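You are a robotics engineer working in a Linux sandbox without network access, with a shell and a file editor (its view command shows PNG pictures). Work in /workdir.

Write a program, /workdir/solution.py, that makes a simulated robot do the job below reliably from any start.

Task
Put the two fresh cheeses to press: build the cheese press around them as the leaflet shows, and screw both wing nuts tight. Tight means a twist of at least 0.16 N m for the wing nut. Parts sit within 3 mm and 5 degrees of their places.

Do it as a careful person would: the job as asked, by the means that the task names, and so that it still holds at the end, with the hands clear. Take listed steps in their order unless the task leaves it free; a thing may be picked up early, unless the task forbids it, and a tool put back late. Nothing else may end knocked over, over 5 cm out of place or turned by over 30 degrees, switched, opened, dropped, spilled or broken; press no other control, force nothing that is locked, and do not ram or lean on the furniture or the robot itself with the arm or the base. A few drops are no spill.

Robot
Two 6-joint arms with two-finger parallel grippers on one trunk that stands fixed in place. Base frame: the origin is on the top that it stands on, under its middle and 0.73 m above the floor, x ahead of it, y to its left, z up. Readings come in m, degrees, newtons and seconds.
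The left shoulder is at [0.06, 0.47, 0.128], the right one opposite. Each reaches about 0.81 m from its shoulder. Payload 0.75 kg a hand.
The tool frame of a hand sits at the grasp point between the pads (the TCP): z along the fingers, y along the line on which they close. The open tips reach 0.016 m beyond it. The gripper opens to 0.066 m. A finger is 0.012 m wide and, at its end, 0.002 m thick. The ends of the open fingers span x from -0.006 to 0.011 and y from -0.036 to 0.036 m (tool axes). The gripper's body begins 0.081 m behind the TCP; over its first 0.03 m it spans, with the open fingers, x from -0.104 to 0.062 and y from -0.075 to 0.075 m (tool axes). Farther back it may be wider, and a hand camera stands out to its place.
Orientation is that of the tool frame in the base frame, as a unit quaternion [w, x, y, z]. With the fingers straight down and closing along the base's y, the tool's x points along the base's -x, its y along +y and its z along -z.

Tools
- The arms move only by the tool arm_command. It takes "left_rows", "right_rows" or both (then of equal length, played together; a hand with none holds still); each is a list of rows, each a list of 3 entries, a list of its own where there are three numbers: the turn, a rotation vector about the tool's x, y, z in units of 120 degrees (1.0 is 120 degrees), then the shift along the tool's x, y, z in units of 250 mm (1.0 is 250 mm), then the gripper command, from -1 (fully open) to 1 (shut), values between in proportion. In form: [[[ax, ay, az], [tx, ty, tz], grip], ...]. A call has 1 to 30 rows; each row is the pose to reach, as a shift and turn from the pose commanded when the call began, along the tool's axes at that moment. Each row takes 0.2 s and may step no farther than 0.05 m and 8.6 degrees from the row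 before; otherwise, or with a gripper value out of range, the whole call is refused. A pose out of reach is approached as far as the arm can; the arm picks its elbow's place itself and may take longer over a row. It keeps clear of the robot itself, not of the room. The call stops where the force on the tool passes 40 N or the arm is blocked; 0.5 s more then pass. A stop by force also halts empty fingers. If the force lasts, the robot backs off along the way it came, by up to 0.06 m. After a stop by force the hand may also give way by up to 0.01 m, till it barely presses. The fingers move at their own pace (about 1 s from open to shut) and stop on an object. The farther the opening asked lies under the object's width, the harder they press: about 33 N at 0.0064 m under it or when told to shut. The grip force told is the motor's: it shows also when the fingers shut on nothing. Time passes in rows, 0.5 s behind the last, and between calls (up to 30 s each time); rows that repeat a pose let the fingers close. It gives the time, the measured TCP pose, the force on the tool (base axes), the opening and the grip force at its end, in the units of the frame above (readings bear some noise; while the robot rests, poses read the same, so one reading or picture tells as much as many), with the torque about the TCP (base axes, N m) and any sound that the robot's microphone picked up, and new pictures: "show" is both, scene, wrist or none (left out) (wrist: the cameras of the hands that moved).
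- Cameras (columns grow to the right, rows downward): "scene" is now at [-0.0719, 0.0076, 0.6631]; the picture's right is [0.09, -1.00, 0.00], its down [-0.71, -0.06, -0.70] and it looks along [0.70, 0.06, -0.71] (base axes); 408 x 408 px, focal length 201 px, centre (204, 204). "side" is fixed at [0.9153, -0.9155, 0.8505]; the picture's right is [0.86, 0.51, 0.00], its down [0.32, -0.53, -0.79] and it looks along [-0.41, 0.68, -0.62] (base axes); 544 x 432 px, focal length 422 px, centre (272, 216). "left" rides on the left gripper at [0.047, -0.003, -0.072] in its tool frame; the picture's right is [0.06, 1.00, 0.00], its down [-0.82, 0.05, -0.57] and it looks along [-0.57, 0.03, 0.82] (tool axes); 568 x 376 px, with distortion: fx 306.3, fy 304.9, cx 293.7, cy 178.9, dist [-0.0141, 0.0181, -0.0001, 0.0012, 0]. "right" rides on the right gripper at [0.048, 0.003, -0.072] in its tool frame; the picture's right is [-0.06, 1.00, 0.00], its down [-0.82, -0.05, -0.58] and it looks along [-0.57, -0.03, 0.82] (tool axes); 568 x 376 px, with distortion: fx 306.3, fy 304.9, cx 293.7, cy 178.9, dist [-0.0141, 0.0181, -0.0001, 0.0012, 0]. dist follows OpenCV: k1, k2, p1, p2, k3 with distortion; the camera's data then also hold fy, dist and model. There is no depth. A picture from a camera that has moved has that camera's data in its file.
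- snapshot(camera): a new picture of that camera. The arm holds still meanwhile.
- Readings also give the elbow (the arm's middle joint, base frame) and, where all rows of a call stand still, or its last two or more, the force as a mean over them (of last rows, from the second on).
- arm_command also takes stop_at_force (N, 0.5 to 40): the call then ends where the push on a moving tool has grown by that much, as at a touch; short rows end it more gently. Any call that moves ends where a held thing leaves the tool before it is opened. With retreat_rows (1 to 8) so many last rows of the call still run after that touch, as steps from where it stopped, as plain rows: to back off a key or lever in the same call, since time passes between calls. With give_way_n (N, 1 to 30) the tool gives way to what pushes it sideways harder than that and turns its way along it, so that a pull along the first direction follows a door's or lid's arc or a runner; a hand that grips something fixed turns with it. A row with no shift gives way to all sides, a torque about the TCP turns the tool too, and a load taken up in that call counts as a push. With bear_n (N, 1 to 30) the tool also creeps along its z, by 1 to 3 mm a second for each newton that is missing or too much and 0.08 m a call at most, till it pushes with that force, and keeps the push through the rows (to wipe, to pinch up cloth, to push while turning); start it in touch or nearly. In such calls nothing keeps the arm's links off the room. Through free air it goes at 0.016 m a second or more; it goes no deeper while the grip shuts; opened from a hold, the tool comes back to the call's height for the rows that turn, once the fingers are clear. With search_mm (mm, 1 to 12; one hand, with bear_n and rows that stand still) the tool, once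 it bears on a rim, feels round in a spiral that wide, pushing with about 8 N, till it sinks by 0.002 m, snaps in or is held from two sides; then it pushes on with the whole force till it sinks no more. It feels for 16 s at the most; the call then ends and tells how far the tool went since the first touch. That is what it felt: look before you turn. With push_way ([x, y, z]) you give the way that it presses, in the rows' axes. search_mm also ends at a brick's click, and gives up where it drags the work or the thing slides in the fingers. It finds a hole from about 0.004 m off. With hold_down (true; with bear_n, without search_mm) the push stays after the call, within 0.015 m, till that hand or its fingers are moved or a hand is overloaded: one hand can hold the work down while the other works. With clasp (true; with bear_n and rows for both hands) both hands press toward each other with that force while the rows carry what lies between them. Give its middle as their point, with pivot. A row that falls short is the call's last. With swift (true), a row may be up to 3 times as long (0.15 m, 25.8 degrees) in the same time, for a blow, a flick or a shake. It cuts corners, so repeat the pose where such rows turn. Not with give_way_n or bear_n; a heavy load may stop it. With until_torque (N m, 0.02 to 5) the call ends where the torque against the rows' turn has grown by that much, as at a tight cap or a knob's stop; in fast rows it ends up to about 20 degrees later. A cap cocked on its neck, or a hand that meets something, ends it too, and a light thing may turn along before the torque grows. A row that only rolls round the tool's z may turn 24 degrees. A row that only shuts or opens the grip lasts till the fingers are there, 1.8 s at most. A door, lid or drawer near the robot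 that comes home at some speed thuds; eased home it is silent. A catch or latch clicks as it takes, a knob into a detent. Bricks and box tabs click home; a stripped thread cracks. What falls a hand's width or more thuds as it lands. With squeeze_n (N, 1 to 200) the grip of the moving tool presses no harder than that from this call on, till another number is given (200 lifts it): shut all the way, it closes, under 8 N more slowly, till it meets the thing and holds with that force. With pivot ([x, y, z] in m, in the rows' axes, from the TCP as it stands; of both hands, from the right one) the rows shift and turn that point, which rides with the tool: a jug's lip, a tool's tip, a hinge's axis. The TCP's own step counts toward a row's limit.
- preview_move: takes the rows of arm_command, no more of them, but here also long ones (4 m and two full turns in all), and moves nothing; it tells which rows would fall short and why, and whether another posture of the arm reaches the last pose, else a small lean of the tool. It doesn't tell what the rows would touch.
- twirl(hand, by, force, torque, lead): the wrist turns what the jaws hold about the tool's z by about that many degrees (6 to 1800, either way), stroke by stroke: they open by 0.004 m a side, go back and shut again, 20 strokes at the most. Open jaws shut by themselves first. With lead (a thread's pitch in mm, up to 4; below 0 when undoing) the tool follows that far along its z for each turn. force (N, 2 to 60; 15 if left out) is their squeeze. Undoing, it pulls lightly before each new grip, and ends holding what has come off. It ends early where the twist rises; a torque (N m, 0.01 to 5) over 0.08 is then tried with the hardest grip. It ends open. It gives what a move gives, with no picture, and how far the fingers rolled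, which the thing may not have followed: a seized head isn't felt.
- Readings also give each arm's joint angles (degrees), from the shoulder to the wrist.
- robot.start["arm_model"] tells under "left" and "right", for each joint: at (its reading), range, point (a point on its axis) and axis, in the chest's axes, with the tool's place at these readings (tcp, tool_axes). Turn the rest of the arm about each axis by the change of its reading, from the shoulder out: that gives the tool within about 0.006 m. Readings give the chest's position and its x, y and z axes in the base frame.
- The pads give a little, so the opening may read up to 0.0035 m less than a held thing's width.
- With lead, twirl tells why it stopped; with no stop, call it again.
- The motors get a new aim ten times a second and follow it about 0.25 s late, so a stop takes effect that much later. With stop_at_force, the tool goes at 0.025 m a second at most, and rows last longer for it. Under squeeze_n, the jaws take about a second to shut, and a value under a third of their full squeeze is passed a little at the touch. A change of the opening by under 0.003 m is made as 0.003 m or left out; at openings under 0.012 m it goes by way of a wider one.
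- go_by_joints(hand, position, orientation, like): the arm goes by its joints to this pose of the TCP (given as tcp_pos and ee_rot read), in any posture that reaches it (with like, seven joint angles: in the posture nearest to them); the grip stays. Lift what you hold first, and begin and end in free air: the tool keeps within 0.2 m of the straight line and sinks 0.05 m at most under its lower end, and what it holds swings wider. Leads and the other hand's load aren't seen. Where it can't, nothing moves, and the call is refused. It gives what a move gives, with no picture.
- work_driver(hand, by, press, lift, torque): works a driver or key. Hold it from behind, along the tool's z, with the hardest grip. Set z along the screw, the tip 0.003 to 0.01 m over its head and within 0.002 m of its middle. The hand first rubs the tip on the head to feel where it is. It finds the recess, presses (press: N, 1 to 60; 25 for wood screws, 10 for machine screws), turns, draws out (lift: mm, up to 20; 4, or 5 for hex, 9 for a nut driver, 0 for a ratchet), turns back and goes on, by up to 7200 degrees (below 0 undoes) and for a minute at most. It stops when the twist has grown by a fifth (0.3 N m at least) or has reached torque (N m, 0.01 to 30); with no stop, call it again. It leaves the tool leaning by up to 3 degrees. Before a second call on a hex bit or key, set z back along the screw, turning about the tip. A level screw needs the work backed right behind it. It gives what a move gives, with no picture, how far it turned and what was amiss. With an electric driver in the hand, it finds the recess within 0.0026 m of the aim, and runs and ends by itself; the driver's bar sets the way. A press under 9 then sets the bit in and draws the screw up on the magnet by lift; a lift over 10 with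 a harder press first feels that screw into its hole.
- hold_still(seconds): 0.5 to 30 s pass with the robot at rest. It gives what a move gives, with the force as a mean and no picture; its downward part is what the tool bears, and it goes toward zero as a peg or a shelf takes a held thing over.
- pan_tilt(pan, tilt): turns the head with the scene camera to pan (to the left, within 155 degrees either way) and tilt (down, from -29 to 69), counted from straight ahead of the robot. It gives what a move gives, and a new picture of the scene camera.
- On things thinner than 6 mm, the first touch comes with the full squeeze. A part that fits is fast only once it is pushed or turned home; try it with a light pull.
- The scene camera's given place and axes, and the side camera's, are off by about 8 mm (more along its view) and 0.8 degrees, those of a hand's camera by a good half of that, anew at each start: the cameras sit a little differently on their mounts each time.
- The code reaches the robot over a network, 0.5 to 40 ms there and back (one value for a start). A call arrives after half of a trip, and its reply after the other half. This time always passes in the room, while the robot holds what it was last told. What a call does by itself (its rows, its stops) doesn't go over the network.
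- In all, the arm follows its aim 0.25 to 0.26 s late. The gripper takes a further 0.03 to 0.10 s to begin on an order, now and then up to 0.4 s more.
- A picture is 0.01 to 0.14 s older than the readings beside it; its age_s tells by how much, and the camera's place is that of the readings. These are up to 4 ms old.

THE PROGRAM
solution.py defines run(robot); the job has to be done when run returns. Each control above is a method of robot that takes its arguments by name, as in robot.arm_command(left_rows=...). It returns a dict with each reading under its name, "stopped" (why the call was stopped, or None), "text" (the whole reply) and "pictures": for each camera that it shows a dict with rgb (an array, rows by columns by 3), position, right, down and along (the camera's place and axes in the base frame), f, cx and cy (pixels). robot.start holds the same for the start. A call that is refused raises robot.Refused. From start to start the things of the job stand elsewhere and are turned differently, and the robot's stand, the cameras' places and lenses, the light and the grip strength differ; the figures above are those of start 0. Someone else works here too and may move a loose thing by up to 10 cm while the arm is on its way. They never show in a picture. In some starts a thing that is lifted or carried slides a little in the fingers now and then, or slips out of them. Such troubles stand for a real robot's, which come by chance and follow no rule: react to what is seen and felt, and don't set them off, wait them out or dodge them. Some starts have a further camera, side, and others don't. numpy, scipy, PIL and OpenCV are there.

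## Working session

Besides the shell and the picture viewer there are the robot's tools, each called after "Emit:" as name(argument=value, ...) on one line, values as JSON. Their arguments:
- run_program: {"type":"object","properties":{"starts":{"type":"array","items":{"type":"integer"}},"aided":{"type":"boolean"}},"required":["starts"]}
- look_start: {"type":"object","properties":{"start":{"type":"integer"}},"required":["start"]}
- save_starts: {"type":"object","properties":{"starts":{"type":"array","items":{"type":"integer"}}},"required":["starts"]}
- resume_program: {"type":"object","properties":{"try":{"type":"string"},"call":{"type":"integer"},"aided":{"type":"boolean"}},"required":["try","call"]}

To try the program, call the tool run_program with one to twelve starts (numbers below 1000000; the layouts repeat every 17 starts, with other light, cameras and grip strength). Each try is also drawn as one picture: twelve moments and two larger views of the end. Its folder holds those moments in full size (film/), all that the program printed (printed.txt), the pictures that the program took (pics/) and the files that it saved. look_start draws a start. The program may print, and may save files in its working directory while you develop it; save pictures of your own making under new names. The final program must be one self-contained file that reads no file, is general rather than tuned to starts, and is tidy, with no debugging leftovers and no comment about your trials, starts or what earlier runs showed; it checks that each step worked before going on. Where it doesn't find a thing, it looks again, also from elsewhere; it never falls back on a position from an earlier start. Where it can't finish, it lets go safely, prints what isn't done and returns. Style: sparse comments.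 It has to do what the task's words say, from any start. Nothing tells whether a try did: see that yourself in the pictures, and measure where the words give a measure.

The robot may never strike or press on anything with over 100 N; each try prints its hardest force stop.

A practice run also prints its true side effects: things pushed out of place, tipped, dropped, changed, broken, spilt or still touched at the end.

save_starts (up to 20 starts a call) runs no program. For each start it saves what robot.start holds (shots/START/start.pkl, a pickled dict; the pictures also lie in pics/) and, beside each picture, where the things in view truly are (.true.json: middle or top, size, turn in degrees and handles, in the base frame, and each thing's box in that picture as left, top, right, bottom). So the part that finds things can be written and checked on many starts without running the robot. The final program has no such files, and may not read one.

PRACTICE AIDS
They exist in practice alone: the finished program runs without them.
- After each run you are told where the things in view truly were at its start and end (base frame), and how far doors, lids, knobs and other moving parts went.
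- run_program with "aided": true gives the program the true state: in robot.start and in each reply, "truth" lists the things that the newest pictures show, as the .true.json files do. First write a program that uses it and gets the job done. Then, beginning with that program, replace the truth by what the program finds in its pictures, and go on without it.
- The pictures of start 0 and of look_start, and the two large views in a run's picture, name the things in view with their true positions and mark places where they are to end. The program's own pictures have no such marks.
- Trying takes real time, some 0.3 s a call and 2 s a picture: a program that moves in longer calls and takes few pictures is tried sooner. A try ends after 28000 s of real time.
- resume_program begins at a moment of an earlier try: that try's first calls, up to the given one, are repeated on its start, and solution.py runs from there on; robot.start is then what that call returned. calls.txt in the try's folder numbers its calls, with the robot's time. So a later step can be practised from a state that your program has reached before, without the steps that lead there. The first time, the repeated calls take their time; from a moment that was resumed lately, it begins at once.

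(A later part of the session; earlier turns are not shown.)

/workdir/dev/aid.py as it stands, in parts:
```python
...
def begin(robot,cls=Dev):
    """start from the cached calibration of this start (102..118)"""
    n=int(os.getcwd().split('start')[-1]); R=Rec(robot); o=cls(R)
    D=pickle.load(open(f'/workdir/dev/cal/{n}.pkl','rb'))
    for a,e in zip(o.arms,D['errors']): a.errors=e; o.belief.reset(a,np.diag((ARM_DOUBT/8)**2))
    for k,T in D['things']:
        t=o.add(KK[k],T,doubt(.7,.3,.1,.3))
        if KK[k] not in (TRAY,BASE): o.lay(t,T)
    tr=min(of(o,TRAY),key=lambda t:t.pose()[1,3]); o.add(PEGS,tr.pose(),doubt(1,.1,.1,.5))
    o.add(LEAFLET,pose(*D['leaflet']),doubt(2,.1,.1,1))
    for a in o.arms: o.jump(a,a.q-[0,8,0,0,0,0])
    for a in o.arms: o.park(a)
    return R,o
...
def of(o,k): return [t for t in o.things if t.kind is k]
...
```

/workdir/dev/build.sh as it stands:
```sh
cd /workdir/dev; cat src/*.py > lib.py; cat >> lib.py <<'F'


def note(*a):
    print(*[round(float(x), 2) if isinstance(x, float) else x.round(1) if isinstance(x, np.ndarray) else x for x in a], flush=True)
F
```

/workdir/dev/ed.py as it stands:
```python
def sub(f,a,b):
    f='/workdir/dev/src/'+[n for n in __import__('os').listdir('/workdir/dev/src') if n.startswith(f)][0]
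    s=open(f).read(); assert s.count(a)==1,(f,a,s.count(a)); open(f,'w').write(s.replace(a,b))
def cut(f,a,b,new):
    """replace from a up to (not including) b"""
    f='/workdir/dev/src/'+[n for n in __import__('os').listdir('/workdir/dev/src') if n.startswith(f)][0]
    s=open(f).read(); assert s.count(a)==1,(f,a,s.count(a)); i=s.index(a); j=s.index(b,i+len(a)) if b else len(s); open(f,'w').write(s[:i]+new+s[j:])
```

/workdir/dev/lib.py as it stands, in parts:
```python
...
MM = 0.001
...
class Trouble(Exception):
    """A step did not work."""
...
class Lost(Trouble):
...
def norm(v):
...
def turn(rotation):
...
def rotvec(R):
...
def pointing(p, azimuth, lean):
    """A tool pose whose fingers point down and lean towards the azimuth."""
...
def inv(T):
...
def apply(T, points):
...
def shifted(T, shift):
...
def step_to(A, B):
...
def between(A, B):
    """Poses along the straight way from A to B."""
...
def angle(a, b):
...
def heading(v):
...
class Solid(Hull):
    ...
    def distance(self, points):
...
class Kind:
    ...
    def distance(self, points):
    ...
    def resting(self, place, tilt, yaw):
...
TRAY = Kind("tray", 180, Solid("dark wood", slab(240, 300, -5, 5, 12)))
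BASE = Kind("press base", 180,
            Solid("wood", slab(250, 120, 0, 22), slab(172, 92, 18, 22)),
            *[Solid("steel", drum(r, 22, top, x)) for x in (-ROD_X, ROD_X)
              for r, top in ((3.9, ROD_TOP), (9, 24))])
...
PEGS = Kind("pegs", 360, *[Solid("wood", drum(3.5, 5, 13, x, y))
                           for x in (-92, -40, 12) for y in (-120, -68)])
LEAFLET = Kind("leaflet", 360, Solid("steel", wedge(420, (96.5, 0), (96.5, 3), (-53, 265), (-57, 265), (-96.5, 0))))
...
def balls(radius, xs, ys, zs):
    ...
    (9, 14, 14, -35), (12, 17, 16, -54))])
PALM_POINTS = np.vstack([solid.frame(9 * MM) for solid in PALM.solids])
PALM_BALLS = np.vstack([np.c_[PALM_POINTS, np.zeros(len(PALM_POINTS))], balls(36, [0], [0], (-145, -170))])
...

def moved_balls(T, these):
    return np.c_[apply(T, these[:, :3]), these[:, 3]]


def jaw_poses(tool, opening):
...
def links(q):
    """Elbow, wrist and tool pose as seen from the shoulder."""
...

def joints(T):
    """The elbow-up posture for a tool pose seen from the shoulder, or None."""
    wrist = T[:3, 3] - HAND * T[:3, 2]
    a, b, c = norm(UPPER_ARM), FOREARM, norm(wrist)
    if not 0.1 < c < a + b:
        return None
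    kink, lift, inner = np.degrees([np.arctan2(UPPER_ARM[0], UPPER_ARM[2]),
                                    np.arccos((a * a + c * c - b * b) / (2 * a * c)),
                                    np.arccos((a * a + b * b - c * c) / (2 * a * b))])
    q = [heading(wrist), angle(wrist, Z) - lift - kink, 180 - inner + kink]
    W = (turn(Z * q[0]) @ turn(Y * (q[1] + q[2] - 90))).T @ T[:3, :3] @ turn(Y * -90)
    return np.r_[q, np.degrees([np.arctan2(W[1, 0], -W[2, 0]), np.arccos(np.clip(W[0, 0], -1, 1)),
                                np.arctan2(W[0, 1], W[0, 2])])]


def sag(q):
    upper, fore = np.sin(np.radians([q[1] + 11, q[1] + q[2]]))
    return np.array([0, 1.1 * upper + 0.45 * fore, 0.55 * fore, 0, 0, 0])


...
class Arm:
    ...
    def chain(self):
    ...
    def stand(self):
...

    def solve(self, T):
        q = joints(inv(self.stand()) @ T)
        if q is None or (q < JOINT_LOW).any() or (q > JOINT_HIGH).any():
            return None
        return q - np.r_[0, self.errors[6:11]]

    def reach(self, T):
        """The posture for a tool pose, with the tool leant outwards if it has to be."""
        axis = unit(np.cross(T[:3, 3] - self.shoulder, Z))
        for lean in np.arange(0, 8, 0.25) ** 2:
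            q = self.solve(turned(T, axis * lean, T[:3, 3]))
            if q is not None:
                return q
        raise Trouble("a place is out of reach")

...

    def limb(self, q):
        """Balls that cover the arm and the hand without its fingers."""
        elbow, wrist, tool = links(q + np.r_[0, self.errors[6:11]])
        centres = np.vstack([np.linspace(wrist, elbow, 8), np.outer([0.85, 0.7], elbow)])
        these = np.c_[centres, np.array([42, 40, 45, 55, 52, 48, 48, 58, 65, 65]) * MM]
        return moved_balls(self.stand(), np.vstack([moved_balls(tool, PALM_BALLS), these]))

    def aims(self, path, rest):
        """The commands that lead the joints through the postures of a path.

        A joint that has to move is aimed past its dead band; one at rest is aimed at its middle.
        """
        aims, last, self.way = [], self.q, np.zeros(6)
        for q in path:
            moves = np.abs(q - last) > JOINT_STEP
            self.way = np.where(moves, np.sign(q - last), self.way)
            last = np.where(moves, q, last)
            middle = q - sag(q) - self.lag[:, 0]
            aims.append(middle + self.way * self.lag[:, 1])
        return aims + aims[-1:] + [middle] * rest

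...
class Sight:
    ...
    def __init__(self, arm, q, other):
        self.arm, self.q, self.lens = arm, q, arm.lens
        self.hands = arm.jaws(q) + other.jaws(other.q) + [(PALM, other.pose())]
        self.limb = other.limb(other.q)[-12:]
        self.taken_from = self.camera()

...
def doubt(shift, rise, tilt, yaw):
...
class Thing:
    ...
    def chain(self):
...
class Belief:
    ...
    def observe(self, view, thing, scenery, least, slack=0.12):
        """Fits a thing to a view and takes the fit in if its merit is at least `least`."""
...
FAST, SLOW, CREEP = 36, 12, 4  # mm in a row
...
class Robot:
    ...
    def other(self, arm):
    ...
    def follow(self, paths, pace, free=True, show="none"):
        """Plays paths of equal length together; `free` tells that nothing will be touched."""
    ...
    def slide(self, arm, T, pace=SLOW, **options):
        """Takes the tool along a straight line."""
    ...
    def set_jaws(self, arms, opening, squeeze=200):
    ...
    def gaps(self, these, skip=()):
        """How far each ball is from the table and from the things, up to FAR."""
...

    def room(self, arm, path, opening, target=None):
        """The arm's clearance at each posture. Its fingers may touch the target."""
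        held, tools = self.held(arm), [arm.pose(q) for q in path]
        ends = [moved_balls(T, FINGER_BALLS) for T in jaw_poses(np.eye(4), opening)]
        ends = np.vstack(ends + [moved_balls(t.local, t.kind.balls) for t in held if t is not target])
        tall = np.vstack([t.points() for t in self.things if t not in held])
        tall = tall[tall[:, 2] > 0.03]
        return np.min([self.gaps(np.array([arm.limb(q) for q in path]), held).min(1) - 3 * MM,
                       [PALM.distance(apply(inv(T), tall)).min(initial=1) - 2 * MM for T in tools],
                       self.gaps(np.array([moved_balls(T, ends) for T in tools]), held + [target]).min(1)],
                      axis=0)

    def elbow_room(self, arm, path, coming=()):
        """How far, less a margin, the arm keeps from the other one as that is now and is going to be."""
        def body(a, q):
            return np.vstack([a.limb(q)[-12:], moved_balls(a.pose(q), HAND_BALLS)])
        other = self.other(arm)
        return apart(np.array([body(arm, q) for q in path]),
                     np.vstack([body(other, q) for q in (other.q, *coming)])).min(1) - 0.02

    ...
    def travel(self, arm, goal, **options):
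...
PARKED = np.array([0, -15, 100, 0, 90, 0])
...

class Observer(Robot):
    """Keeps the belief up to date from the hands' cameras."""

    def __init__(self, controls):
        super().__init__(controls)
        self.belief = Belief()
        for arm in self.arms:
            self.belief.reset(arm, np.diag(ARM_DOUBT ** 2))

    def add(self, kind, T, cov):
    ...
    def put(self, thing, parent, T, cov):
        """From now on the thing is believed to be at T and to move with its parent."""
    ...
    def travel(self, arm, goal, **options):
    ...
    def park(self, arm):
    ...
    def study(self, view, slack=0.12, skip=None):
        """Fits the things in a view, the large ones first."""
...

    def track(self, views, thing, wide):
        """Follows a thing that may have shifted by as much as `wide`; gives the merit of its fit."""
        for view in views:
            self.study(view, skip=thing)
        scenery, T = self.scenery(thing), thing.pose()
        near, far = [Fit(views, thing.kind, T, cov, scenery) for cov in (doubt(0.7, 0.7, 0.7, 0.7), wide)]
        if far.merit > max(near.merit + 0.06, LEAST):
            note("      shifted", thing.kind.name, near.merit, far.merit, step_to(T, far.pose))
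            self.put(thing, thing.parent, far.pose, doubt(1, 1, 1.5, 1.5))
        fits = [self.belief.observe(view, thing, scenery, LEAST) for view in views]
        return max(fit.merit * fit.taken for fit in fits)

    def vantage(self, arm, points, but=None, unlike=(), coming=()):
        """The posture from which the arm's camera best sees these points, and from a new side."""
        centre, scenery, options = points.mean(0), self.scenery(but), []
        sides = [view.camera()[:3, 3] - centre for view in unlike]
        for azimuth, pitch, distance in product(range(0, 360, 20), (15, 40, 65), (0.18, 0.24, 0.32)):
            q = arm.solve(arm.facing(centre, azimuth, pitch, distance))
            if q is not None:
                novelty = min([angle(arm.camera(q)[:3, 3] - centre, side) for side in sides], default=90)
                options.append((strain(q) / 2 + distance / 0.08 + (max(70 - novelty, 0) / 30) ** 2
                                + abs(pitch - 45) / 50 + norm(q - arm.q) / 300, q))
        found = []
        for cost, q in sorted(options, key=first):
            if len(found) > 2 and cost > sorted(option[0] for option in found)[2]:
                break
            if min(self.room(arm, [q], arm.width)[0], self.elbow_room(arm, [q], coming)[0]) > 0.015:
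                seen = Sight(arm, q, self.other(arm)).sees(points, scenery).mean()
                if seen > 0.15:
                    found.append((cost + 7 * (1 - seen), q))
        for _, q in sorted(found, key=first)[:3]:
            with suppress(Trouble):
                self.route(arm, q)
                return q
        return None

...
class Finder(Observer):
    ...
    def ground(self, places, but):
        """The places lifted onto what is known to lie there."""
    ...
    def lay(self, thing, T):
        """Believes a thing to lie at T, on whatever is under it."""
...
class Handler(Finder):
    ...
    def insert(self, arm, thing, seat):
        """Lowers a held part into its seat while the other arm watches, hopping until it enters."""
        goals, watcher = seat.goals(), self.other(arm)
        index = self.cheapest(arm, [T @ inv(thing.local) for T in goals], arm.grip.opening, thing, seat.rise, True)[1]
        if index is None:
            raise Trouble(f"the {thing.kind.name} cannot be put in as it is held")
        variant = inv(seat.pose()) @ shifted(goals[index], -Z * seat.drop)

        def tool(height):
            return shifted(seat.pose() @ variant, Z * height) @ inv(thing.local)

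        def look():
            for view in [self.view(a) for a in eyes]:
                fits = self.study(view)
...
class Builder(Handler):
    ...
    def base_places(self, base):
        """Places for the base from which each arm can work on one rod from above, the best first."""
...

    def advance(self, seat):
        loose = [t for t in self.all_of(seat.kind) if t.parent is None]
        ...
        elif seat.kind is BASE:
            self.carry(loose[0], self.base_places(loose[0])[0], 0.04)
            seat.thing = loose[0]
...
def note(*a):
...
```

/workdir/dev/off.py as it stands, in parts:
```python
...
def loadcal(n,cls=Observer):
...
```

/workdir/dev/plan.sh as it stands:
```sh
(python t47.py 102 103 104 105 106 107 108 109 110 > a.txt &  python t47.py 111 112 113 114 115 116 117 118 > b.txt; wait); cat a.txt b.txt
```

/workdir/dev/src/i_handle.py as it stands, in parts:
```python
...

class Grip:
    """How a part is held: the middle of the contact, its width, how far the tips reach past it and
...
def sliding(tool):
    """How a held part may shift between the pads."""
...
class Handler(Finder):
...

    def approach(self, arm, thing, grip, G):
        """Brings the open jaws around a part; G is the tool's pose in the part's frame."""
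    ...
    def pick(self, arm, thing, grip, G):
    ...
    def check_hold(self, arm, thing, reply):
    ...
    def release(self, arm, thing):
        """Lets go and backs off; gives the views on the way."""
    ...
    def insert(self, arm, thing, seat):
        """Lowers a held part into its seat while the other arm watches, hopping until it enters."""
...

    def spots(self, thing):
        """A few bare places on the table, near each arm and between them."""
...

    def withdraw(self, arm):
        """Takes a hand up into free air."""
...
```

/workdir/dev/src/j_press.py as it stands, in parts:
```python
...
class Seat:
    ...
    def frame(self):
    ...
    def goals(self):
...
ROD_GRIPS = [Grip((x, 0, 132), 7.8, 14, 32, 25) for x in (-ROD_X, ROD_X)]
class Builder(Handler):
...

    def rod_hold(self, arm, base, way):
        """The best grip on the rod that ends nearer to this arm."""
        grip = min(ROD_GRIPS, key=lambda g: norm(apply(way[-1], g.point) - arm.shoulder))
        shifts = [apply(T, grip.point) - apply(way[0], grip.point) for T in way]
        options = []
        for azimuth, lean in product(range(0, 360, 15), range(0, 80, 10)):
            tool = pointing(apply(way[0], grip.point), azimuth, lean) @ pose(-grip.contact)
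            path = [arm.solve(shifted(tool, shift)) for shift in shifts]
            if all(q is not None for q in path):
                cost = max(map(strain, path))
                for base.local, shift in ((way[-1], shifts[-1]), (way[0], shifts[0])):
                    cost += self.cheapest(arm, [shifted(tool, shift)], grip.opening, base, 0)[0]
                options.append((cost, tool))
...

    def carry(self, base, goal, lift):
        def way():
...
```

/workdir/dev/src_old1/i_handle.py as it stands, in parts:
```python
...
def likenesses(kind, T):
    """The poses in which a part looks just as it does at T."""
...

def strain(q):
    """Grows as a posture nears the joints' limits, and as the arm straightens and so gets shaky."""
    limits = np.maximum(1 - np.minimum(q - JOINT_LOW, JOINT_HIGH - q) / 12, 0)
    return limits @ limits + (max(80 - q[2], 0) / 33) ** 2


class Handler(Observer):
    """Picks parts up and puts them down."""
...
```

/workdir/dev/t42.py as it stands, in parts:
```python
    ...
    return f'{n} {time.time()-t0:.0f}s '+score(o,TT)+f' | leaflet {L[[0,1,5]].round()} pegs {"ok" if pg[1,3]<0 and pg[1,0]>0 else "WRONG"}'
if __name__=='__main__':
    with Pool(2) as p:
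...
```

View /workdir/dev/m.png

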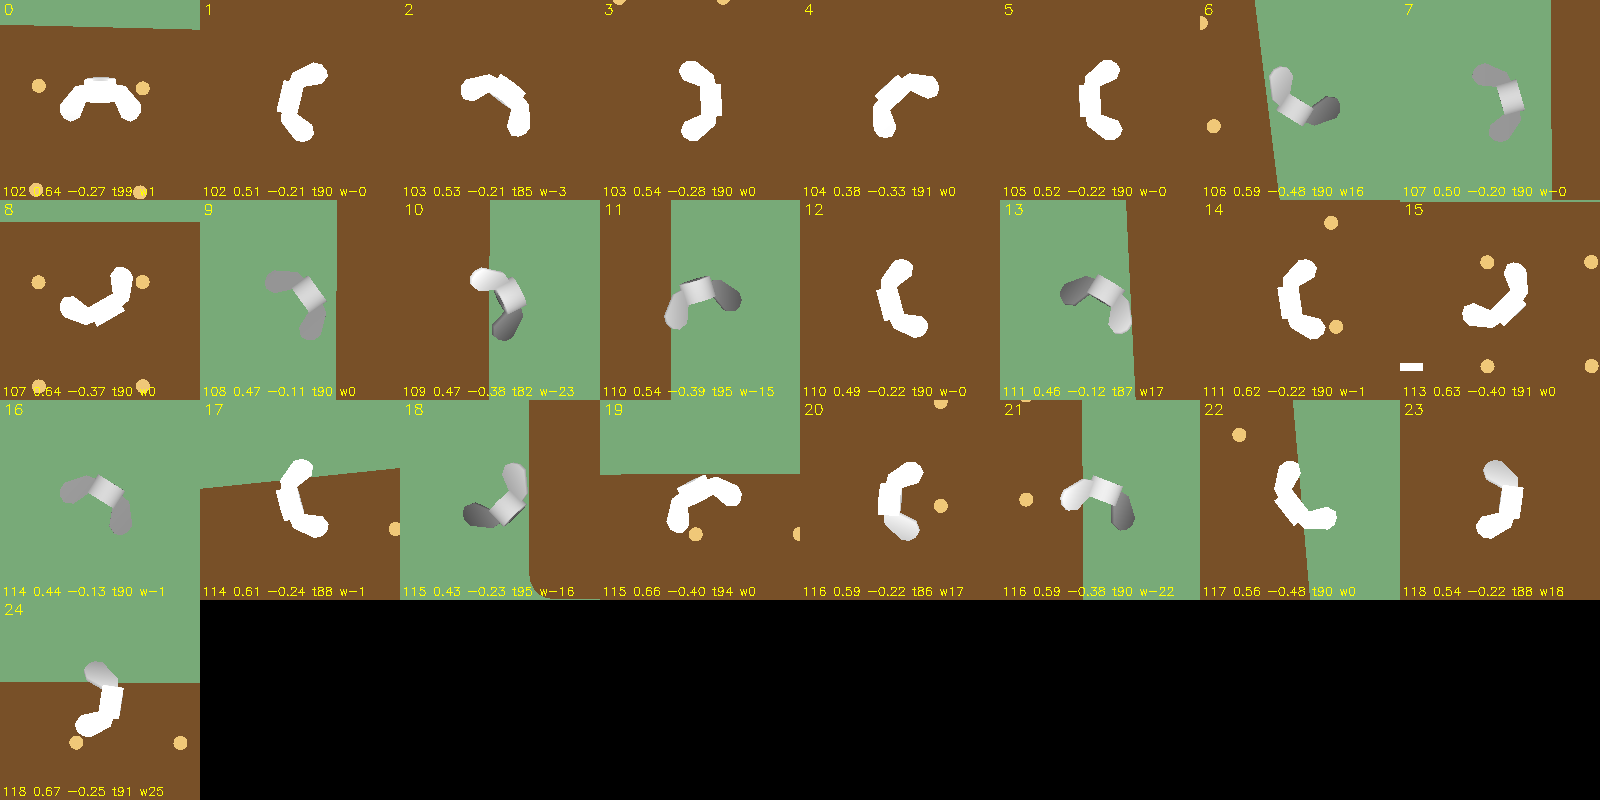

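```bash
cd /workdir/dev; export OMP_NUM_THREADS=1 OPENBLAS_NUM_THREADS=1; python - <<'E'
from ed import *
cut('d_','PALM_POINTS =','def moved_balls','''PALM_BALLS = np.pad(np.vstack([solid.frame(9 * MM) for solid in PALM.solids]), ((0, 0), (0, 1)))
HAND_BALLS = np.vstack([balls(25, [0], (-20, 20), (-45, -5)), balls(28, [0], (-58, -20, 20, 58), [-84]),
                        balls(36, (-88, -45, -5), [0], [-116]), balls(18, [48], [0], [-80])])
# From the hand over the wrist and the elbow down the upper arm.
LIMB_RADII = np.array([36, 36, 42, 42, 44, 44, 44, 40, 36, 36, 36, 36, 38, 40, 40] + [38] * 8) * MM


''')
cut('d_','def joints(T):','def sag(q):','''def joints(T):
    """The elbow-up postures for tool poses seen from the shoulder; NaN where there is none."""
    wrist = T[..., :3, 3] - HAND * T[..., :3, 2]
    a, b, c = norm(UPPER_ARM), FOREARM, np.linalg.norm(wrist, axis=-1)
    c = np.where((c > 0.1) & (c < a + b), c, np.nan)
    kink, swing = np.arctan2(UPPER_ARM[0], UPPER_ARM[2]), np.arctan2(wrist[..., 1], wrist[..., 0])
    lift = np.arccos(wrist[..., 2] / c) - np.arccos((a * a + c * c - b * b) / (2 * a * c)) - kink
    bend = np.pi - np.arccos((a * a + b * b - c * c) / (2 * a * b)) + kink
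    ahead = np.multiply.outer(np.cos(swing), X) + np.multiply.outer(np.sin(swing), Y)
    left = np.multiply.outer(np.cos(swing), Y) - np.multiply.outer(np.sin(swing), X)
    level, steep = np.sin(lift + bend)[..., None], np.cos(lift + bend)[..., None]
    W = np.stack([level * ahead + steep * Z, left, level * Z - steep * ahead], -2) @ T[..., :3, :3]
    return np.degrees(np.stack([swing, lift, bend, np.arctan2(W[..., 1, 2], -W[..., 2, 2]),
                                np.arccos(W[..., 0, 2].clip(-1, 1)), np.arctan2(W[..., 0, 1], -W[..., 0, 0])], -1))


''')
cut('d_','    def solve(self, T):','    def reach(self','''    def postures(self, tools):
        q = joints(inv(self.stand()) @ tools)
        return np.where((q > JOINT_LOW) & (q < JOINT_HIGH), q - np.r_[0, self.errors[6:11]], np.nan)

    def solve(self, T):
        q = self.postures(T)
        return None if np.isnan(q).any() else q

''')
cut('d_','    def limb(self, q):','    def aims(self','''    def limb(self, q):
        """Balls that cover the arm behind the hand."""
        elbow, wrist, tool = links(q + np.r_[0, self.errors[6:11]])
        centres = np.vstack([apply(tool, np.outer([-0.145, -0.172], Z)), np.linspace(wrist, elbow, 13),
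                             np.outer(np.linspace(0.92, 0.35, 8), elbow)])
        return np.c_[apply(self.stand(), centres), LIMB_RADII]

''')
sub('e_','other.limb(other.q)[-12:]','other.limb(other.q)')
sub('g_','a.limb(q)[-12:]','a.limb(q)')
cut('g_','    def room(self','    def elbow_room','''    def room(self, arm, path, opening, target=None):
        """The arm's clearance at each posture. Its fingers may touch the target."""
        held, tools = self.held(arm), [arm.pose(q) for q in path]
        ends = [moved_balls(T, FINGER_BALLS) for T in jaw_poses(np.eye(4), opening)]
        ends = np.vstack(ends + [moved_balls(t.local, t.kind.balls) for t in held if t is not target])
        body = np.array([np.vstack([arm.limb(q), moved_balls(T, PALM_BALLS)]) for q, T in zip(path, tools)])
        tall = np.vstack([t.points() for t in self.things if t not in held and not t.lost])
        tall = np.array([apply(inv(T), tall[tall[:, 2] > 0.03]) for T in tools])
        near = np.linalg.norm(tall + Z * 0.1, axis=2) < 0.15
        palm = np.full(near.shape, FAR)
        palm[near] = PALM.distance(tall[near])
        return np.min([self.gaps(body, held).min(1) - 3 * MM, palm.min(1) - 2 * MM,
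                       self.gaps(np.array([moved_balls(T, ends) for T in tools]), held + [target]).min(1)],
                      axis=0)

''')
cut('h_look','def strain(q):','class Observer','''def strain(q):
    """Grows as a posture nears the joints' limits, and as the arm straightens and so gets shaky."""
    limits = np.maximum(1 - np.minimum(q - JOINT_LOW, JOINT_HIGH - q) / 12, 0)
    return (limits ** 2).sum(-1) + (np.maximum(80 - q[..., 2], 0) / 33) ** 2


''')
cut('h_look','    def track(self','    def vantage','''    def track(self, views, thing, wide):
        """Follows a thing that may have moved by as much as `wide`; gives the merit of its fit."""
        for view in views:
            self.study(view, skip=thing)
        scenery, T, near = self.scenery(thing), thing.pose(), doubt(0.7, 0.7, 0.7, 0.7)
        fits = [Fit(views, thing.kind, T, cov, scenery)
                for cov in (near, block_diag(wide[:3, :3], near[3:, 3:]), wide)]
        best = max(fits, key=lambda fit: fit.merit - 0.05 * fits.index(fit))
        if best is not fits[0] and best.merit > LEAST:
            note("      shifted", thing.kind.name, np.array([f.merit for f in fits]) * 100, step_to(T, best.pose))
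            self.put(thing, thing.parent, best.pose, doubt(1, 1, 1.5, 1.5))
        fits = [self.belief.observe(view, thing, scenery, LEAST) for view in views]
        return max(fit.merit * fit.taken for fit in fits)

''')
open('src/i_grip.py','w').write('''# ---------------------------------------------------------------- choosing grips

class Grip:
    """How a part is held: the middle of the contact, its width, how far the tips reach past it and how
    much wider the jaws open (all mm), and the squeeze (N). The jaws close along the part's y as turned
    by `facing`. The tool may lean about that line, and twist off it."""

    def __init__(self, point, width, depth, play, squeeze, facing=(0, 0, 0), leans=range(-130, 131, 10),
                 twists=(0,), cost=0):
        self.point, self.width, self.axes = np.array(point) * MM, width * MM, turn(facing)
        self.contact = PAD - Z * depth * MM
        self.opening, self.squeeze = min((width + play) * MM, FULL_OPENING), squeeze
        self.holds = [(self, self.tool(lean, twist), cost + abs(twist) / 15) for lean in leans for twist in twists]

    def tool(self, lean, twist):
        deeper = Z * self.width / 2 * abs(np.sin(np.radians(twist)))
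        return pose(self.point, self.axes @ turn(Y * (180 - lean)) @ turn(X * twist)) @ pose(deeper - self.contact)

    def fits(self, width):
        return 0.5 * self.width < width < self.width + 6 * MM


UPPER_HALF, ALL_ROUND, TWISTS = range(-60, 61, 10), range(-180, 180, 15), (0, -12, 12, -24, 24)
WING_ACROSS = rotvec(turn(Y * 31) @ turn(Z * 90))
GRIPS = {
    PAN: [Grip((x, y, 3), 3, 4, 18, 200, leans=UPPER_HALF, cost=abs(x) / 25)
          for x in (0, -25, 25) for y in (-43.5, 43.5)],
    HOOP: [Grip((0, 0, 12), 60, 5, 6, 12), Grip((0, 28.6, 18), 2.8, 4, 18, 12, leans=UPPER_HALF, cost=3)],
    CHEESE: [Grip((0, 0, 6), 50.8, 3, 15, 4), Grip((0, 0, 6), 50.8, 3, 7, 4, cost=1)],
    FOLLOWER: [Grip((0, 0, 9), 18, 5, 14, 20), Grip((0, 0, -13.5), 52, 3, 14, 20, leans=ALL_ROUND, cost=3)],
    BAR: [Grip((x, 0, 1), 30, 4, play, 40, leans=UPPER_HALF, twists=TWISTS, cost=abs(x) / 25 + (play < 20) / 2)
          for x in (0, -20, 20) for play in (20, 10)],
    SPRING: [Grip((0, 0, 3), 19.4, 4, 16, 12), Grip((0, 0, 6), 19.4, 2.5, 7, 12, twists=TWISTS, cost=1)],
    COLLAR: [Grip((0, 0, 1.5), 24, 2, 16, 25), Grip((0, 0, 1.5), 24, 2, 7, 25, twists=TWISTS, cost=1)],
    NUT: [Grip((0, 0, 5), 40, 4, 14, 25, Z * 90, twists=TWISTS),
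          Grip((0, 0, 5), 40, 3, 7, 25, Z * 90, twists=TWISTS, cost=0.7),
          Grip((13, 0, 1.5), 11.5, 3, 10, 25, WING_ACROSS, twists=TWISTS + (-36, 36), cost=1.5)],
}


def backed(tool, distance):
    return tool @ pose(-Z * distance)


def awkwardness(arm, tools, rise, fine):
    """What it costs to hold the tool in these poses and to raise it from there; for fine work its
    camera should look down."""
    lean, pitch = [np.degrees(np.arccos(np.clip(-tools[..., 2, :3] @ axis, -1, 1)))
                   for axis in (Z, arm.mount[:3, 2])]
    cost = (np.maximum(strain(arm.postures(tools)), strain(arm.postures(pose(Z * rise) @ tools)))
            + (lean / 50) ** 2 + fine * (np.maximum(pitch - 45, 0) / 15) ** 2)
    return np.where((lean < 95) & np.isfinite(cost), cost, np.inf)


class Choices:
    """What it costs some arms to have some holds on a part in some places, each of them a list of poses.

    Checking the clearance takes long, so that share of a cost is only added on demand.
    """

    def __init__(self, robot, thing, arms, holds, places, rise=0.015, fine=False):
        self.robot, self.thing, self.places, self.rise = robot, thing, places, rise
        self.keys = [(arm, grip, G) for arm in arms for grip, G, _ in holds]
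        relative = np.array([G for _, G, _ in holds])[:, None]
        hands = np.array([np.vstack([apply(T, JAW.corners) for T in jaw_poses(np.eye(4), grip.opening)]).T
                          for grip, _, _ in holds])
        self.costs = np.empty((len(places), len(self.keys), len(places[0])), np.float32)
        for costs, poses in zip(self.costs, places):
            tools = np.array(poses) @ relative
            above = (tools[..., 2, :3] @ hands).min(-1) + tools[..., 2, 3] - apply(poses[0], thing.kind.corners)[:, 2].min()
            extra = np.where(above > 0, [[cost] for _, _, cost in holds], np.inf)
            costs[:] = np.vstack([awkwardness(arm, tools, rise, fine) + extra for arm in arms])
        self.least, self.checked = self.costs.min(2), np.zeros(self.costs.shape, bool)

    def pose(self, place, key):
        return self.places[place][self.costs[place, key].argmin()]

    def check(self, place, key):
        """Completes the least cost for a place and a key; tells whether that was still to do."""
        place %= len(self.places)
        entry = place, key, self.costs[place, key].argmin()
        if self.checked[entry]:
            return False
        arm, grip, G = self.keys[key]
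        tool, room = self.pose(place, key) @ G, np.zeros(1)
        with suppress(Trouble):
            way = [arm.reach(T) for T in (tool, shifted(tool, Z * self.rise), backed(tool, 0.02),
                                          backed(tool, 0.045), backed(tool, 0.07))]
            room = self.robot.room(arm, way, grip.opening, self.thing).clip(max=0.02) / MM
        self.costs[entry] += (2 / (room + 1) - 2 / 21).sum() if room.min() > 0.3 else np.inf
        self.checked[entry], self.least[place, key] = True, self.costs[place, key].min()
        return True


def cheapest(*legs, limit=np.inf):
    """The cost, place and first key of the best plan. The choices of a leg must share their key."""
    for _ in range(4000):
        sums = [sum(choices.least for choices in leg) for leg in legs]
        total = sum(costs.min(1) for costs in sums)
        place = total.argmin()
        keys = [costs[place % len(costs)].argmin() for costs in sums]
        if total[place] >= limit:
            break
        if not any(choices.check(place, key) for leg, key in zip(legs, keys) for choices in leg):
            return float(total[place]), place, keys[0]
    return np.inf, None, None


''')
cut('i_handle','class Grip:','    def approach(self','''def sliding(tool, twist=0):
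    """How a held part may shift between the pads."""
    R = block_diag(tool[:3, :3], tool[:3, :3])
    return R @ np.diag(np.square([3, 0.4, 4, 1.5 + twist, 8 + twist / 2, 2 + twist / 2])) @ R.T


class Handler(Finder):
    """Picks parts up and puts them down."""

    def choices(self, thing, places, *options):
        """The choices for taking hold of a part anew."""
        holds = [hold for grip in GRIPS[thing.kind] for hold in grip.holds]
        return Choices(self, thing, self.arms, holds, places, *options)

    def as_held(self, thing, places, *options):
        """The choices for a part that stays in the hand as it is."""
        arm = thing.parent
        return Choices(self, thing, [arm], [(arm.grip, inv(thing.local), 0)], places, *options)

    def rests(self, thing):
        """The places where a part could lie in the open, on the table or on a tray."""
        kind, found = thing.kind, []
        spots = self.ground(np.array(list(product(np.arange(0.24, 0.63, 0.048), np.arange(-0.48, 0.49, 0.048), [0]))), thing)
        for tilt in kind.tilts[:1 + (angle(thing.pose()[:3, 2], Z) > 50)]:
            half = np.abs(kind.corners @ turn(X * tilt).T).max(0)[:2] + 0.012
            patch = np.array(list(product(*[np.linspace(-h, h, int(h / 0.005) + 2) for h in half], [0.006])))
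            for yaw in range(0, 360, 45) if tilt else range(0, kind.spin or 1, 30):
                points = spots[:, None] + patch @ turn(Z * yaw).T
                level = np.abs(self.gaps(np.pad(points, ((0, 0), (0, 0), (0, 1))), [thing]) - 0.006) < 1.5 * MM
                free = (level & (np.abs(points) < [0.66, 0.53, 0.02]).all(2)).all(1)
                found += [likenesses(kind, kind.resting(spot, tilt, yaw)) for spot in spots[free]]
        if not found:
            raise Trouble(f"there is no room to put the {kind.name} down")
        return found[::len(found) // 700 + 1]

    def plan(self, thing, seat):
        """The arm, grip and tool pose to pick a part up with, and whether it can go straight to its seat."""
        here = self.choices(thing, [likenesses(thing.kind, thing.pose())])
        there = self.choices(thing, [seat.goals()], seat.rise, True)
        cost, _, key = cheapest((here, there))
        straight = True
        note("   direct", cost, key is not None and here.keys[key][0].side)
        if cost > 7:
            rests = self.choices(thing, self.rests(thing))
            for legs in ([(here, rests), (rests, there)], [(here, rests)])[:1 + (key is None)]:
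                staged = cheapest(*legs, limit=cost - 2)
                if staged[2] is not None:
                    key, straight = staged[2], False
                    note("   staged", staged[0], here.keys[key][0].side, len(legs), rests.pose(*staged[1:]))
                    break
        if key is None:
            raise Trouble(f"no hand can get at the {thing.kind.name}")
        arm, grip, G = here.keys[key]
        return arm, grip, inv(thing.pose()) @ here.pose(0, key) @ G, straight

''')
cut('i_handle','    def spots(self, thing):','    def withdraw(self','''    def staging(self, thing, seat):
        """Where to put a held part down so that it can best be taken on to its seat."""
        places = self.rests(thing)
        now, later = self.as_held(thing, places), self.choices(thing, places)
        now.least += np.array([[angle(poses[0][:3, 2], Z) % 180 / 90] for poses in places])
        for legs in ([(now,), (later, self.choices(thing, [seat.goals()], seat.rise, True))], [(now,)]):
            place = cheapest(*legs)[1]
            if place is not None:
                return now.pose(place, 0)
        raise Trouble(f"the {thing.kind.name} cannot be put down as it is held")

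    def set_down(self, arm, thing, seat):
        T = self.staging(thing, seat)
        self.check_hold(arm, thing, self.travel(arm, arm.reach(shifted(T, Z * 0.03) @ inv(thing.local)), show="wrist"))
        self.slide(arm, shifted(T, Z * 4 * MM) @ inv(thing.local))
        self.slide(arm, T @ inv(thing.local), 2, free=False)
        views = self.release(arm, thing)
        self.lay(thing, pose(thing.pose()[:3, 3] * [1, 1, 0] + T[:3, 3] * Z, T[:3, :3]))
        merit = self.track(views, thing, doubt(4, 1, 5, 8))
        note("   set down %.2f" % merit, T[:3, 3] / MM, step_to(T, thing.pose()))
        if merit < LEAST:
            raise Lost(thing)

    def install(self, thing, seat):
        """Takes a part to its seat or, if one grip cannot do that, a stage nearer to it."""
        arm, grip, G, straight = self.plan(thing, seat)
        self.park(self.other(arm))
        self.pick(arm, thing, grip, G)
        if straight:
            self.insert(arm, thing, seat)
        else:
            self.set_down(arm, thing, seat)

''')
cut('j_','    def rod_hold(self','    def carry(self','''    def rod_hold(self, arm, base, way):
        """The best grip on the rod that ends nearer to this arm, and the tool's pose in the base's frame."""
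        grip = min(ROD_GRIPS, key=lambda g: norm(apply(way[-1], g.point) - arm.shoulder))
        rods = [pose(apply(T, grip.point)) for T in way]
        tools = np.array([pointing((0, 0, 0), azimuth, lean) @ pose(-grip.contact)
                          for azimuth, lean in product(range(0, 360, 15), range(0, 80, 10))])
        costs = awkwardness(arm, np.array(rods)[:, None] @ tools, 0, False).max(0)
        holds = [(grip, G, cost) for G, cost in zip(tools, costs)]
        ends = [Choices(self, base, [arm], holds, [[rod @ pose(-Z * grip.point[2])] ], 0) for rod in (rods[0], rods[-1])]
        return None

''') if 0 else None
E
grep -n "cheapest\|self.holds\|self.spots" src/i_handle.py src/j_press.py
```

```text
src/i_handle.py:44:        cost, _, key = cheapest((here, there))
src/i_handle.py:50:                staged = cheapest(*legs, limit=cost - 2)
src/i_handle.py:109:        index = self.cheapest(arm, [T @ inv(thing.local) for T in goals], arm.grip.opening, thing, seat.rise, True)[1]
src/i_handle.py:185:            place = cheapest(*legs)[1]
src/i_handle.py:236:                self.set_down(arm, thing, [thing.kind.resting(spot, tilt, yaw) for spot in self.spots(thing)
src/j_press.py:80:                    cost += self.cheapest(arm, [shifted(tool, shift)], grip.opening, base, 0)[0]
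```

```bash
cd /workdir/dev; export OMP_NUM_THREADS=1 OPENBLAS_NUM_THREADS=1; python - <<'E'
from ed import *
sub('i_grip','''        tool, room = self.pose(place, key) @ G, np.zeros(1)
''','''        tool, room, lies = self.pose(place, key) @ G, np.zeros(1), self.thing.local
        if self.thing.parent is None:
            self.thing.local = self.pose(place, key)
''')
sub('i_grip','''        self.costs[entry] +=''','''        self.thing.local = lies
        self.costs[entry] +=''')
cut('j_','    def rod_hold(self','    def advance(self','''    def carriage(self, base, goal):
        """Poses that take the base up and over to a place, clear of all else."""
        T, load = base.pose(), [t for t in self.things if base in t.chain()]
        for lift, aside in product((0.03, 0.05, 0.075), (None, 0, 0.03)):
            stops = [T] + ([] if aside is None else [pose(T[:3, 3] + X * aside, goal[:3, :3])]) + [goal]
            stops = [shifted(S, Z * lift) for S in stops]
            way = [S for A, B in zip(stops, stops[1:]) for S in between(A, B)]
            if self.gaps(np.array([moved_balls(S, BASE.balls) for S in way]), load).min() > 0.008:
                return between(T, stops[0]) + way
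        raise Trouble("the base cannot be carried to its place")

    def rod_hold(self, arm, base, way):
        """The best grip on the rod that ends nearer to this arm. The rod turns between the pads."""
        grip = min(ROD_GRIPS, key=lambda g: norm(apply(way[-1], g.point) - arm.shoulder))
        tools = np.array([[pointing(apply(T, grip.point), azimuth, lean) @ pose(-grip.contact)
                           for azimuth, lean in product(range(0, 360, 15), range(0, 80, 10))] for T in way])
        costs = awkwardness(arm, tools, 0, False).max(0)
        ends = [Choices(self, base, [arm], [(grip, inv(way[i]) @ tool, cost) for tool, cost in zip(tools[i], costs)],
                        [[way[i]]], 0) for i in (0, -1)]
        cost, _, key = cheapest(ends)
        if key is None:
            raise Trouble("a rod of the base is out of reach")
        note("   rod", arm.side, cost)
        return ends[0].keys[key][1:]

    def carry(self, base, goal):
        way = [base.pose()] + self.carriage(base, goal) + [goal]
        plans = {arm: self.rod_hold(arm, base, way) for arm in self.arms}
        for arm, (grip, G) in plans.items():
            self.approach(arm, base, grip, G)
        self.set_jaws(self.arms, 0, ROD_GRIPS[0].squeeze)
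        note("   widths", [arm.width for arm in self.arms])
        for poses, pace in ((way[1:-1] + [shifted(goal, Z * 0.012)], SLOW), ([shifted(goal, -Z * 0.002)], CREEP)):
            self.follow({arm: [arm.reach(pose(apply(T, grip.point), (base.pose() @ G)[:3, :3]) @ pose(-grip.contact))
                               for T in poses] for arm, (grip, G) in plans.items()}, pace, free=False)
        rods = [apply(arm.pose(), grip.contact) for arm, (grip, _) in plans.items()]
        note("   rods", [(p - apply(goal, grip.point)) / MM for p, (grip, G) in zip(rods, plans.values())])
        self.set_jaws(self.arms, ROD_GRIPS[0].opening)
        self.put(base, None, goal, doubt(4, 0.2, 0.1, 2))
        for arm in self.arms:
            self.study(self.view(arm, self.slide(arm, backed(arm.pose(), 0.07), show="wrist")))
        note("   base", step_to(goal, base.pose()))

''')
sub('j_','self.base_places(loose[0])[0], 0.04)','self.base_places(loose[0])[0])')
sub('i_handle','''        goals, watcher = seat.goals(), self.other(arm)
        index = self.cheapest(arm, [T @ inv(thing.local) for T in goals], arm.grip.opening, thing, seat.rise, True)[1]
        if index is None:
            raise Trouble(f"the {thing.kind.name} cannot be put in as it is held")
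        variant = inv(seat.pose()) @ shifted(goals[index], -Z * seat.drop)
''','''        goals, watcher = self.as_held(thing, [seat.goals()], seat.rise, True), self.other(arm)
        if cheapest([goals])[2] is None:
            raise Trouble(f"the {thing.kind.name} cannot be put in as it is held")
        variant = inv(seat.pose()) @ shifted(goals.pose(0, 0), -Z * seat.drop)
''')
sub('i_handle','''                self.set_down(arm, thing, [thing.kind.resting(spot, tilt, yaw) for spot in self.spots(thing)
                                           for tilt in thing.kind.tilts[:2] for yaw in range(0, 360, 45)])
''','''                self.set_down(arm, thing, next(seat for seat in self.seats if seat.thing is None))
''')
sub('i_handle','''len(legs), rests.pose(*staged[1:]))''','''len(legs), rests.pose(*staged[1:])[:3, 3] / MM)''')
E
bash build.sh; cat > t47.py <<'E'
from aid import *
from off import loadcal
import sys,lib
def setup(n):
    o,views,TT=loadcal(n,Builder); D=pickle.load(open(f'cal/{n}.pkl','rb'))
    for t in o.things:
        if t.kind not in (TRAY,BASE): o.lay(t,t.pose())
    tr=min(of(o,TRAY),key=lambda t:t.pose()[1,3]); o.add(PEGS,tr.pose(),doubt(1,.1,.1,.5)); o.add(LEAFLET,pose(*D['leaflet']),doubt(2,.1,.1,1))
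    for a in o.arms: a.q=PARKED.astype(float); a.width=.066
    return o
if __name__=='__main__':
  lib.note=lambda *a:None
  for n in map(int,sys.argv[1:]):
    o=setup(n); b=of(o,BASE)[0]; P=o.base_places(b); t0=time.time(); out=[f'{n} {(P[0][:2,3]*1000).round()} {heading(P[0][:3,0]):.0f}']
    try:
        way=[b.pose()]+o.carriage(b,P[0])+[P[0]]; out[0]+=' lift %.0f/%d'%(way[-2][2,3]/MM,len(way))
        for a in o.arms: o.rod_hold(a,b,way)
    except Trouble as t: out.append(str(t))
    b.local=P[0]; o.seats[0].thing=b
    for s in o.seats[1:]:
        t=min([t for t in of(o,s.kind) if t.parent is None],key=lambda t:norm(t.pose()[:3,3]-s.pose()[:3,3])); txt=s.kind.name[-3:]; T0=t.pose()
        for k in range(4):
            log=[]; lib.note=lambda *a:log.append(a)
            try:
                arm,grip,G,straight=o.plan(t,s); gi=GRIPS[t.kind].index(grip)
                txt+=f' {log[-1][1]:.1f}{arm.side[0]}{gi or ""}'
                if straight: break
                t.parent=arm; t.local=inv(G); arm.grip=grip; q=arm.q; arm.q=arm.solve(T0@G) if k==0 else arm.solve(T1@G); T1=o.staging(t,s); arm.q=q; t.parent=None; t.local=T1
            except Trouble as e: txt+=f' FAIL{(T0[:3,3]*1000).round()}t{angle(T0[:3,2],Z):.0f} {e}'; break
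        o.put(t,s.parent.thing,s.pose(),doubt(1,1,1,1)); s.thing=t; out.append(txt)
    print('|'.join(out),'%.0fs'%(time.time()-t0),flush=True)
E
time bash plan.sh
```

```text
102 [380.  80.] 75 lift 30/16|pan 2.2r1|oop 2.9l|oop 3.3l|ese 0.7l|ese 0.3l|wer 0.4l|wer 0.1l|bar 4.3r 3.5r|ing 3.3r 2.2l|ing 1.3r|lar 4.7r 2.7l|lar 0.9r|nut 3.1r|nut 2.8r 40s
103 [380.  50.] 90 lift 30/14|pan 1.3r|oop 13.2l1|oop 6.0l|ese 3.7l|ese 2.5l|wer 3.3l|wer 1.7l|bar 7.7r4 2.3r|ing 3.2r|ing 0.6r|lar 5.2r|lar 0.8r|nut 2.5r|nut 2.9r 27s
104 [360. -20.] 90 lift 30/15|pan 1.1r|oop 4.4l|oop 1.3l|ese 1.2l|ese 0.6l|wer 0.9l|wer 0.4l|bar 1.0r|ing 4.2r|ing 2.5r|lar 4.2r|lar 0.6r|nut 2.4r|nut 0.2r 4s
105 [400.  30.] 90 lift 30/15|pan 1.2r|oop 1.0l|oop 0.4l|ese 1.4l|ese 0.8l|wer 0.8l|wer 0.3l|bar 2.3r|ing 3.3r|ing 0.7r|lar 3.9r|lar 1.1r|nut 2.6r|nut 1.1r 2s
106 [390. -20.] 90 lift 30/11|pan 0.7r1|oop 2.8l|oop 3.9l|ese 1.3l|ese 0.9l|wer 1.1l|wer 0.7l|bar 1.0r|ing 1.9r|ing 2.2r|lar 2.4r|lar 0.9r|nut 3.1r|nut 8.1r2 2.3r 9s
107 [380. -30.] 85 lift 30/16|pan 0.7r1|oop 1.6l|oop 2.4l|ese 1.5l|ese 0.9l|wer 1.2l|wer 0.7l|bar 0.8r|ing 1.7r|ing 0.9r|lar 2.3r|lar 0.5r|nut 3.1r|nut 4.1r 2.3r 14s
108 [390.  40.] 90 lift 30/13|pan 1.3r|oop 1.7l|oop 0.3l|ese 0.8l|ese 0.4l|wer 0.6l|wer 0.2l|bar 2.3r|ing 5.3r1|ing 0.8r|lar 10.9r|lar 1.6r|nut 6.2r1 2.7r|nut 1.0r 32s
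109 [400.  20.] 90 lift 30/10|pan 1.1r1|oop 1.8l|oop 3.3l|ese 1.4l|ese 1.2l|wer 1.1l|wer 0.6l|bar 2.2r|ing 2.7r|ing 1.0r|lar 3.5r|lar 1.3r|nut 3.1r|nut 9.3r2 2.3r 13s
110 [400.  20.] 90 lift 30/12|pan 4.3r3|oop 1.0l|oop 4.1l|ese 1.1l|ese 0.5l|wer 0.9l|wer 0.4l|bar 2.7r 2.1r|ing 4.4r 2.2l|ing 1.0r|lar 18.0r1|lar 0.7r|nut 2.8r|nut 9.1r2 0.4r 75s
111 [420.  40.] 90 lift 30/11|pan 10.1r3 3.2l1|oop 0.9l|oop 0.4l|ese 1.0l|ese 1.7l|wer 0.7l|wer 0.3l|bar 0.8r 0.4r 0.4r 0.4r|ing 0.5r 0.1r 0.1r 0.1r|ing 1.0r|lar 16.6r|lar 0.8r|nut FAIL[ 462. -123.    9.]t87 no hand can get at the wing nut|nut 6.7r 250s
112 [380. -60.] 90 lift 30/25|pan 14.6r3 4.0l 1.4l1|oop 2.4l|oop 1.5l|ese 1.7l|ese 1.4l|wer 1.7l|wer 1.3l|bar 2.9r4|ing 5.3r1|ing 0.8r|lar 3.3r|lar 1.0r|nut 2.9r|nut 1.0r 13s
113 [380. -40.] 95 lift 30/18|pan 0.7r1|oop 1.5l|oop 1.4l|ese 1.8l|ese 1.0l|wer 1.5l|wer 0.8l|bar 0.9r|ing 1.7r|ing 2.1r|lar 2.1r|lar 1.5r|nut 1.7r|nut 3.6r 2.3r 13s
114 [350.  20.] 90 lift 30/15|pan 0.7r1|oop 0.4l|oop 0.7l|ese 0.8l|ese 0.4l|wer 0.5l|wer 0.2l|bar 1.1r|ing 2.6r|ing 0.3r|lar 2.9r|lar 0.6r|nut 3.4r 2.5r|nut 4.4r 9s
115 [400. -30.] 95 lift 50/15|pan 0.7r1|oop 2.5l|oop 2.2l|ese 2.1l|ese 1.1l|wer 2.1l|wer 0.9l|bar 1.1r|ing 1.8r|ing 0.3r|lar 2.4r|lar 1.0r|nut FAIL[ 426. -228.    8.]t95 no hand can get at the wing nut|nut 2.3r 4s
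116 [380.  60.] 85 lift 30/17|pan 1.4r|oop 1.4l|oop 1.8l|ese 1.2l|ese 0.4l|wer 0.9l|wer 0.3l|bar 3.5r|ing 3.9r 1.5l|ing 0.8r|lar 2.8r|lar 0.7r|nut 6.9r2|nut 7.9r2 2.3r 25s
117 [390. -40.] 90 lift 30/13|pan 0.7r1|oop 4.7l 1.7l|oop 2.6l 1.0l|ese 2.2l|ese 1.1l|wer 2.0l|wer 1.0l|bar 0.8r|ing 1.6r|ing 0.6r|lar 2.2r|lar 1.0r|nut 2.5r|nut 3.1r 6s
118 [420.  20.] 90 lift 30/15|pan 1.2r|oop 0.9l|oop 1.1l|ese 1.5l|ese 0.8l|wer 1.1l|wer 0.6l|bar 3.1r|ing 3.3r|ing 2.3r|lar 4.5r|lar 1.3r|nut 8.0r2 2.5r|nut FAIL[ 672. -251.   18.]t91 no hand can get at the wing nut 13s
real	5m38.523s
user	8m51.087s
sys	0m1.215s
```

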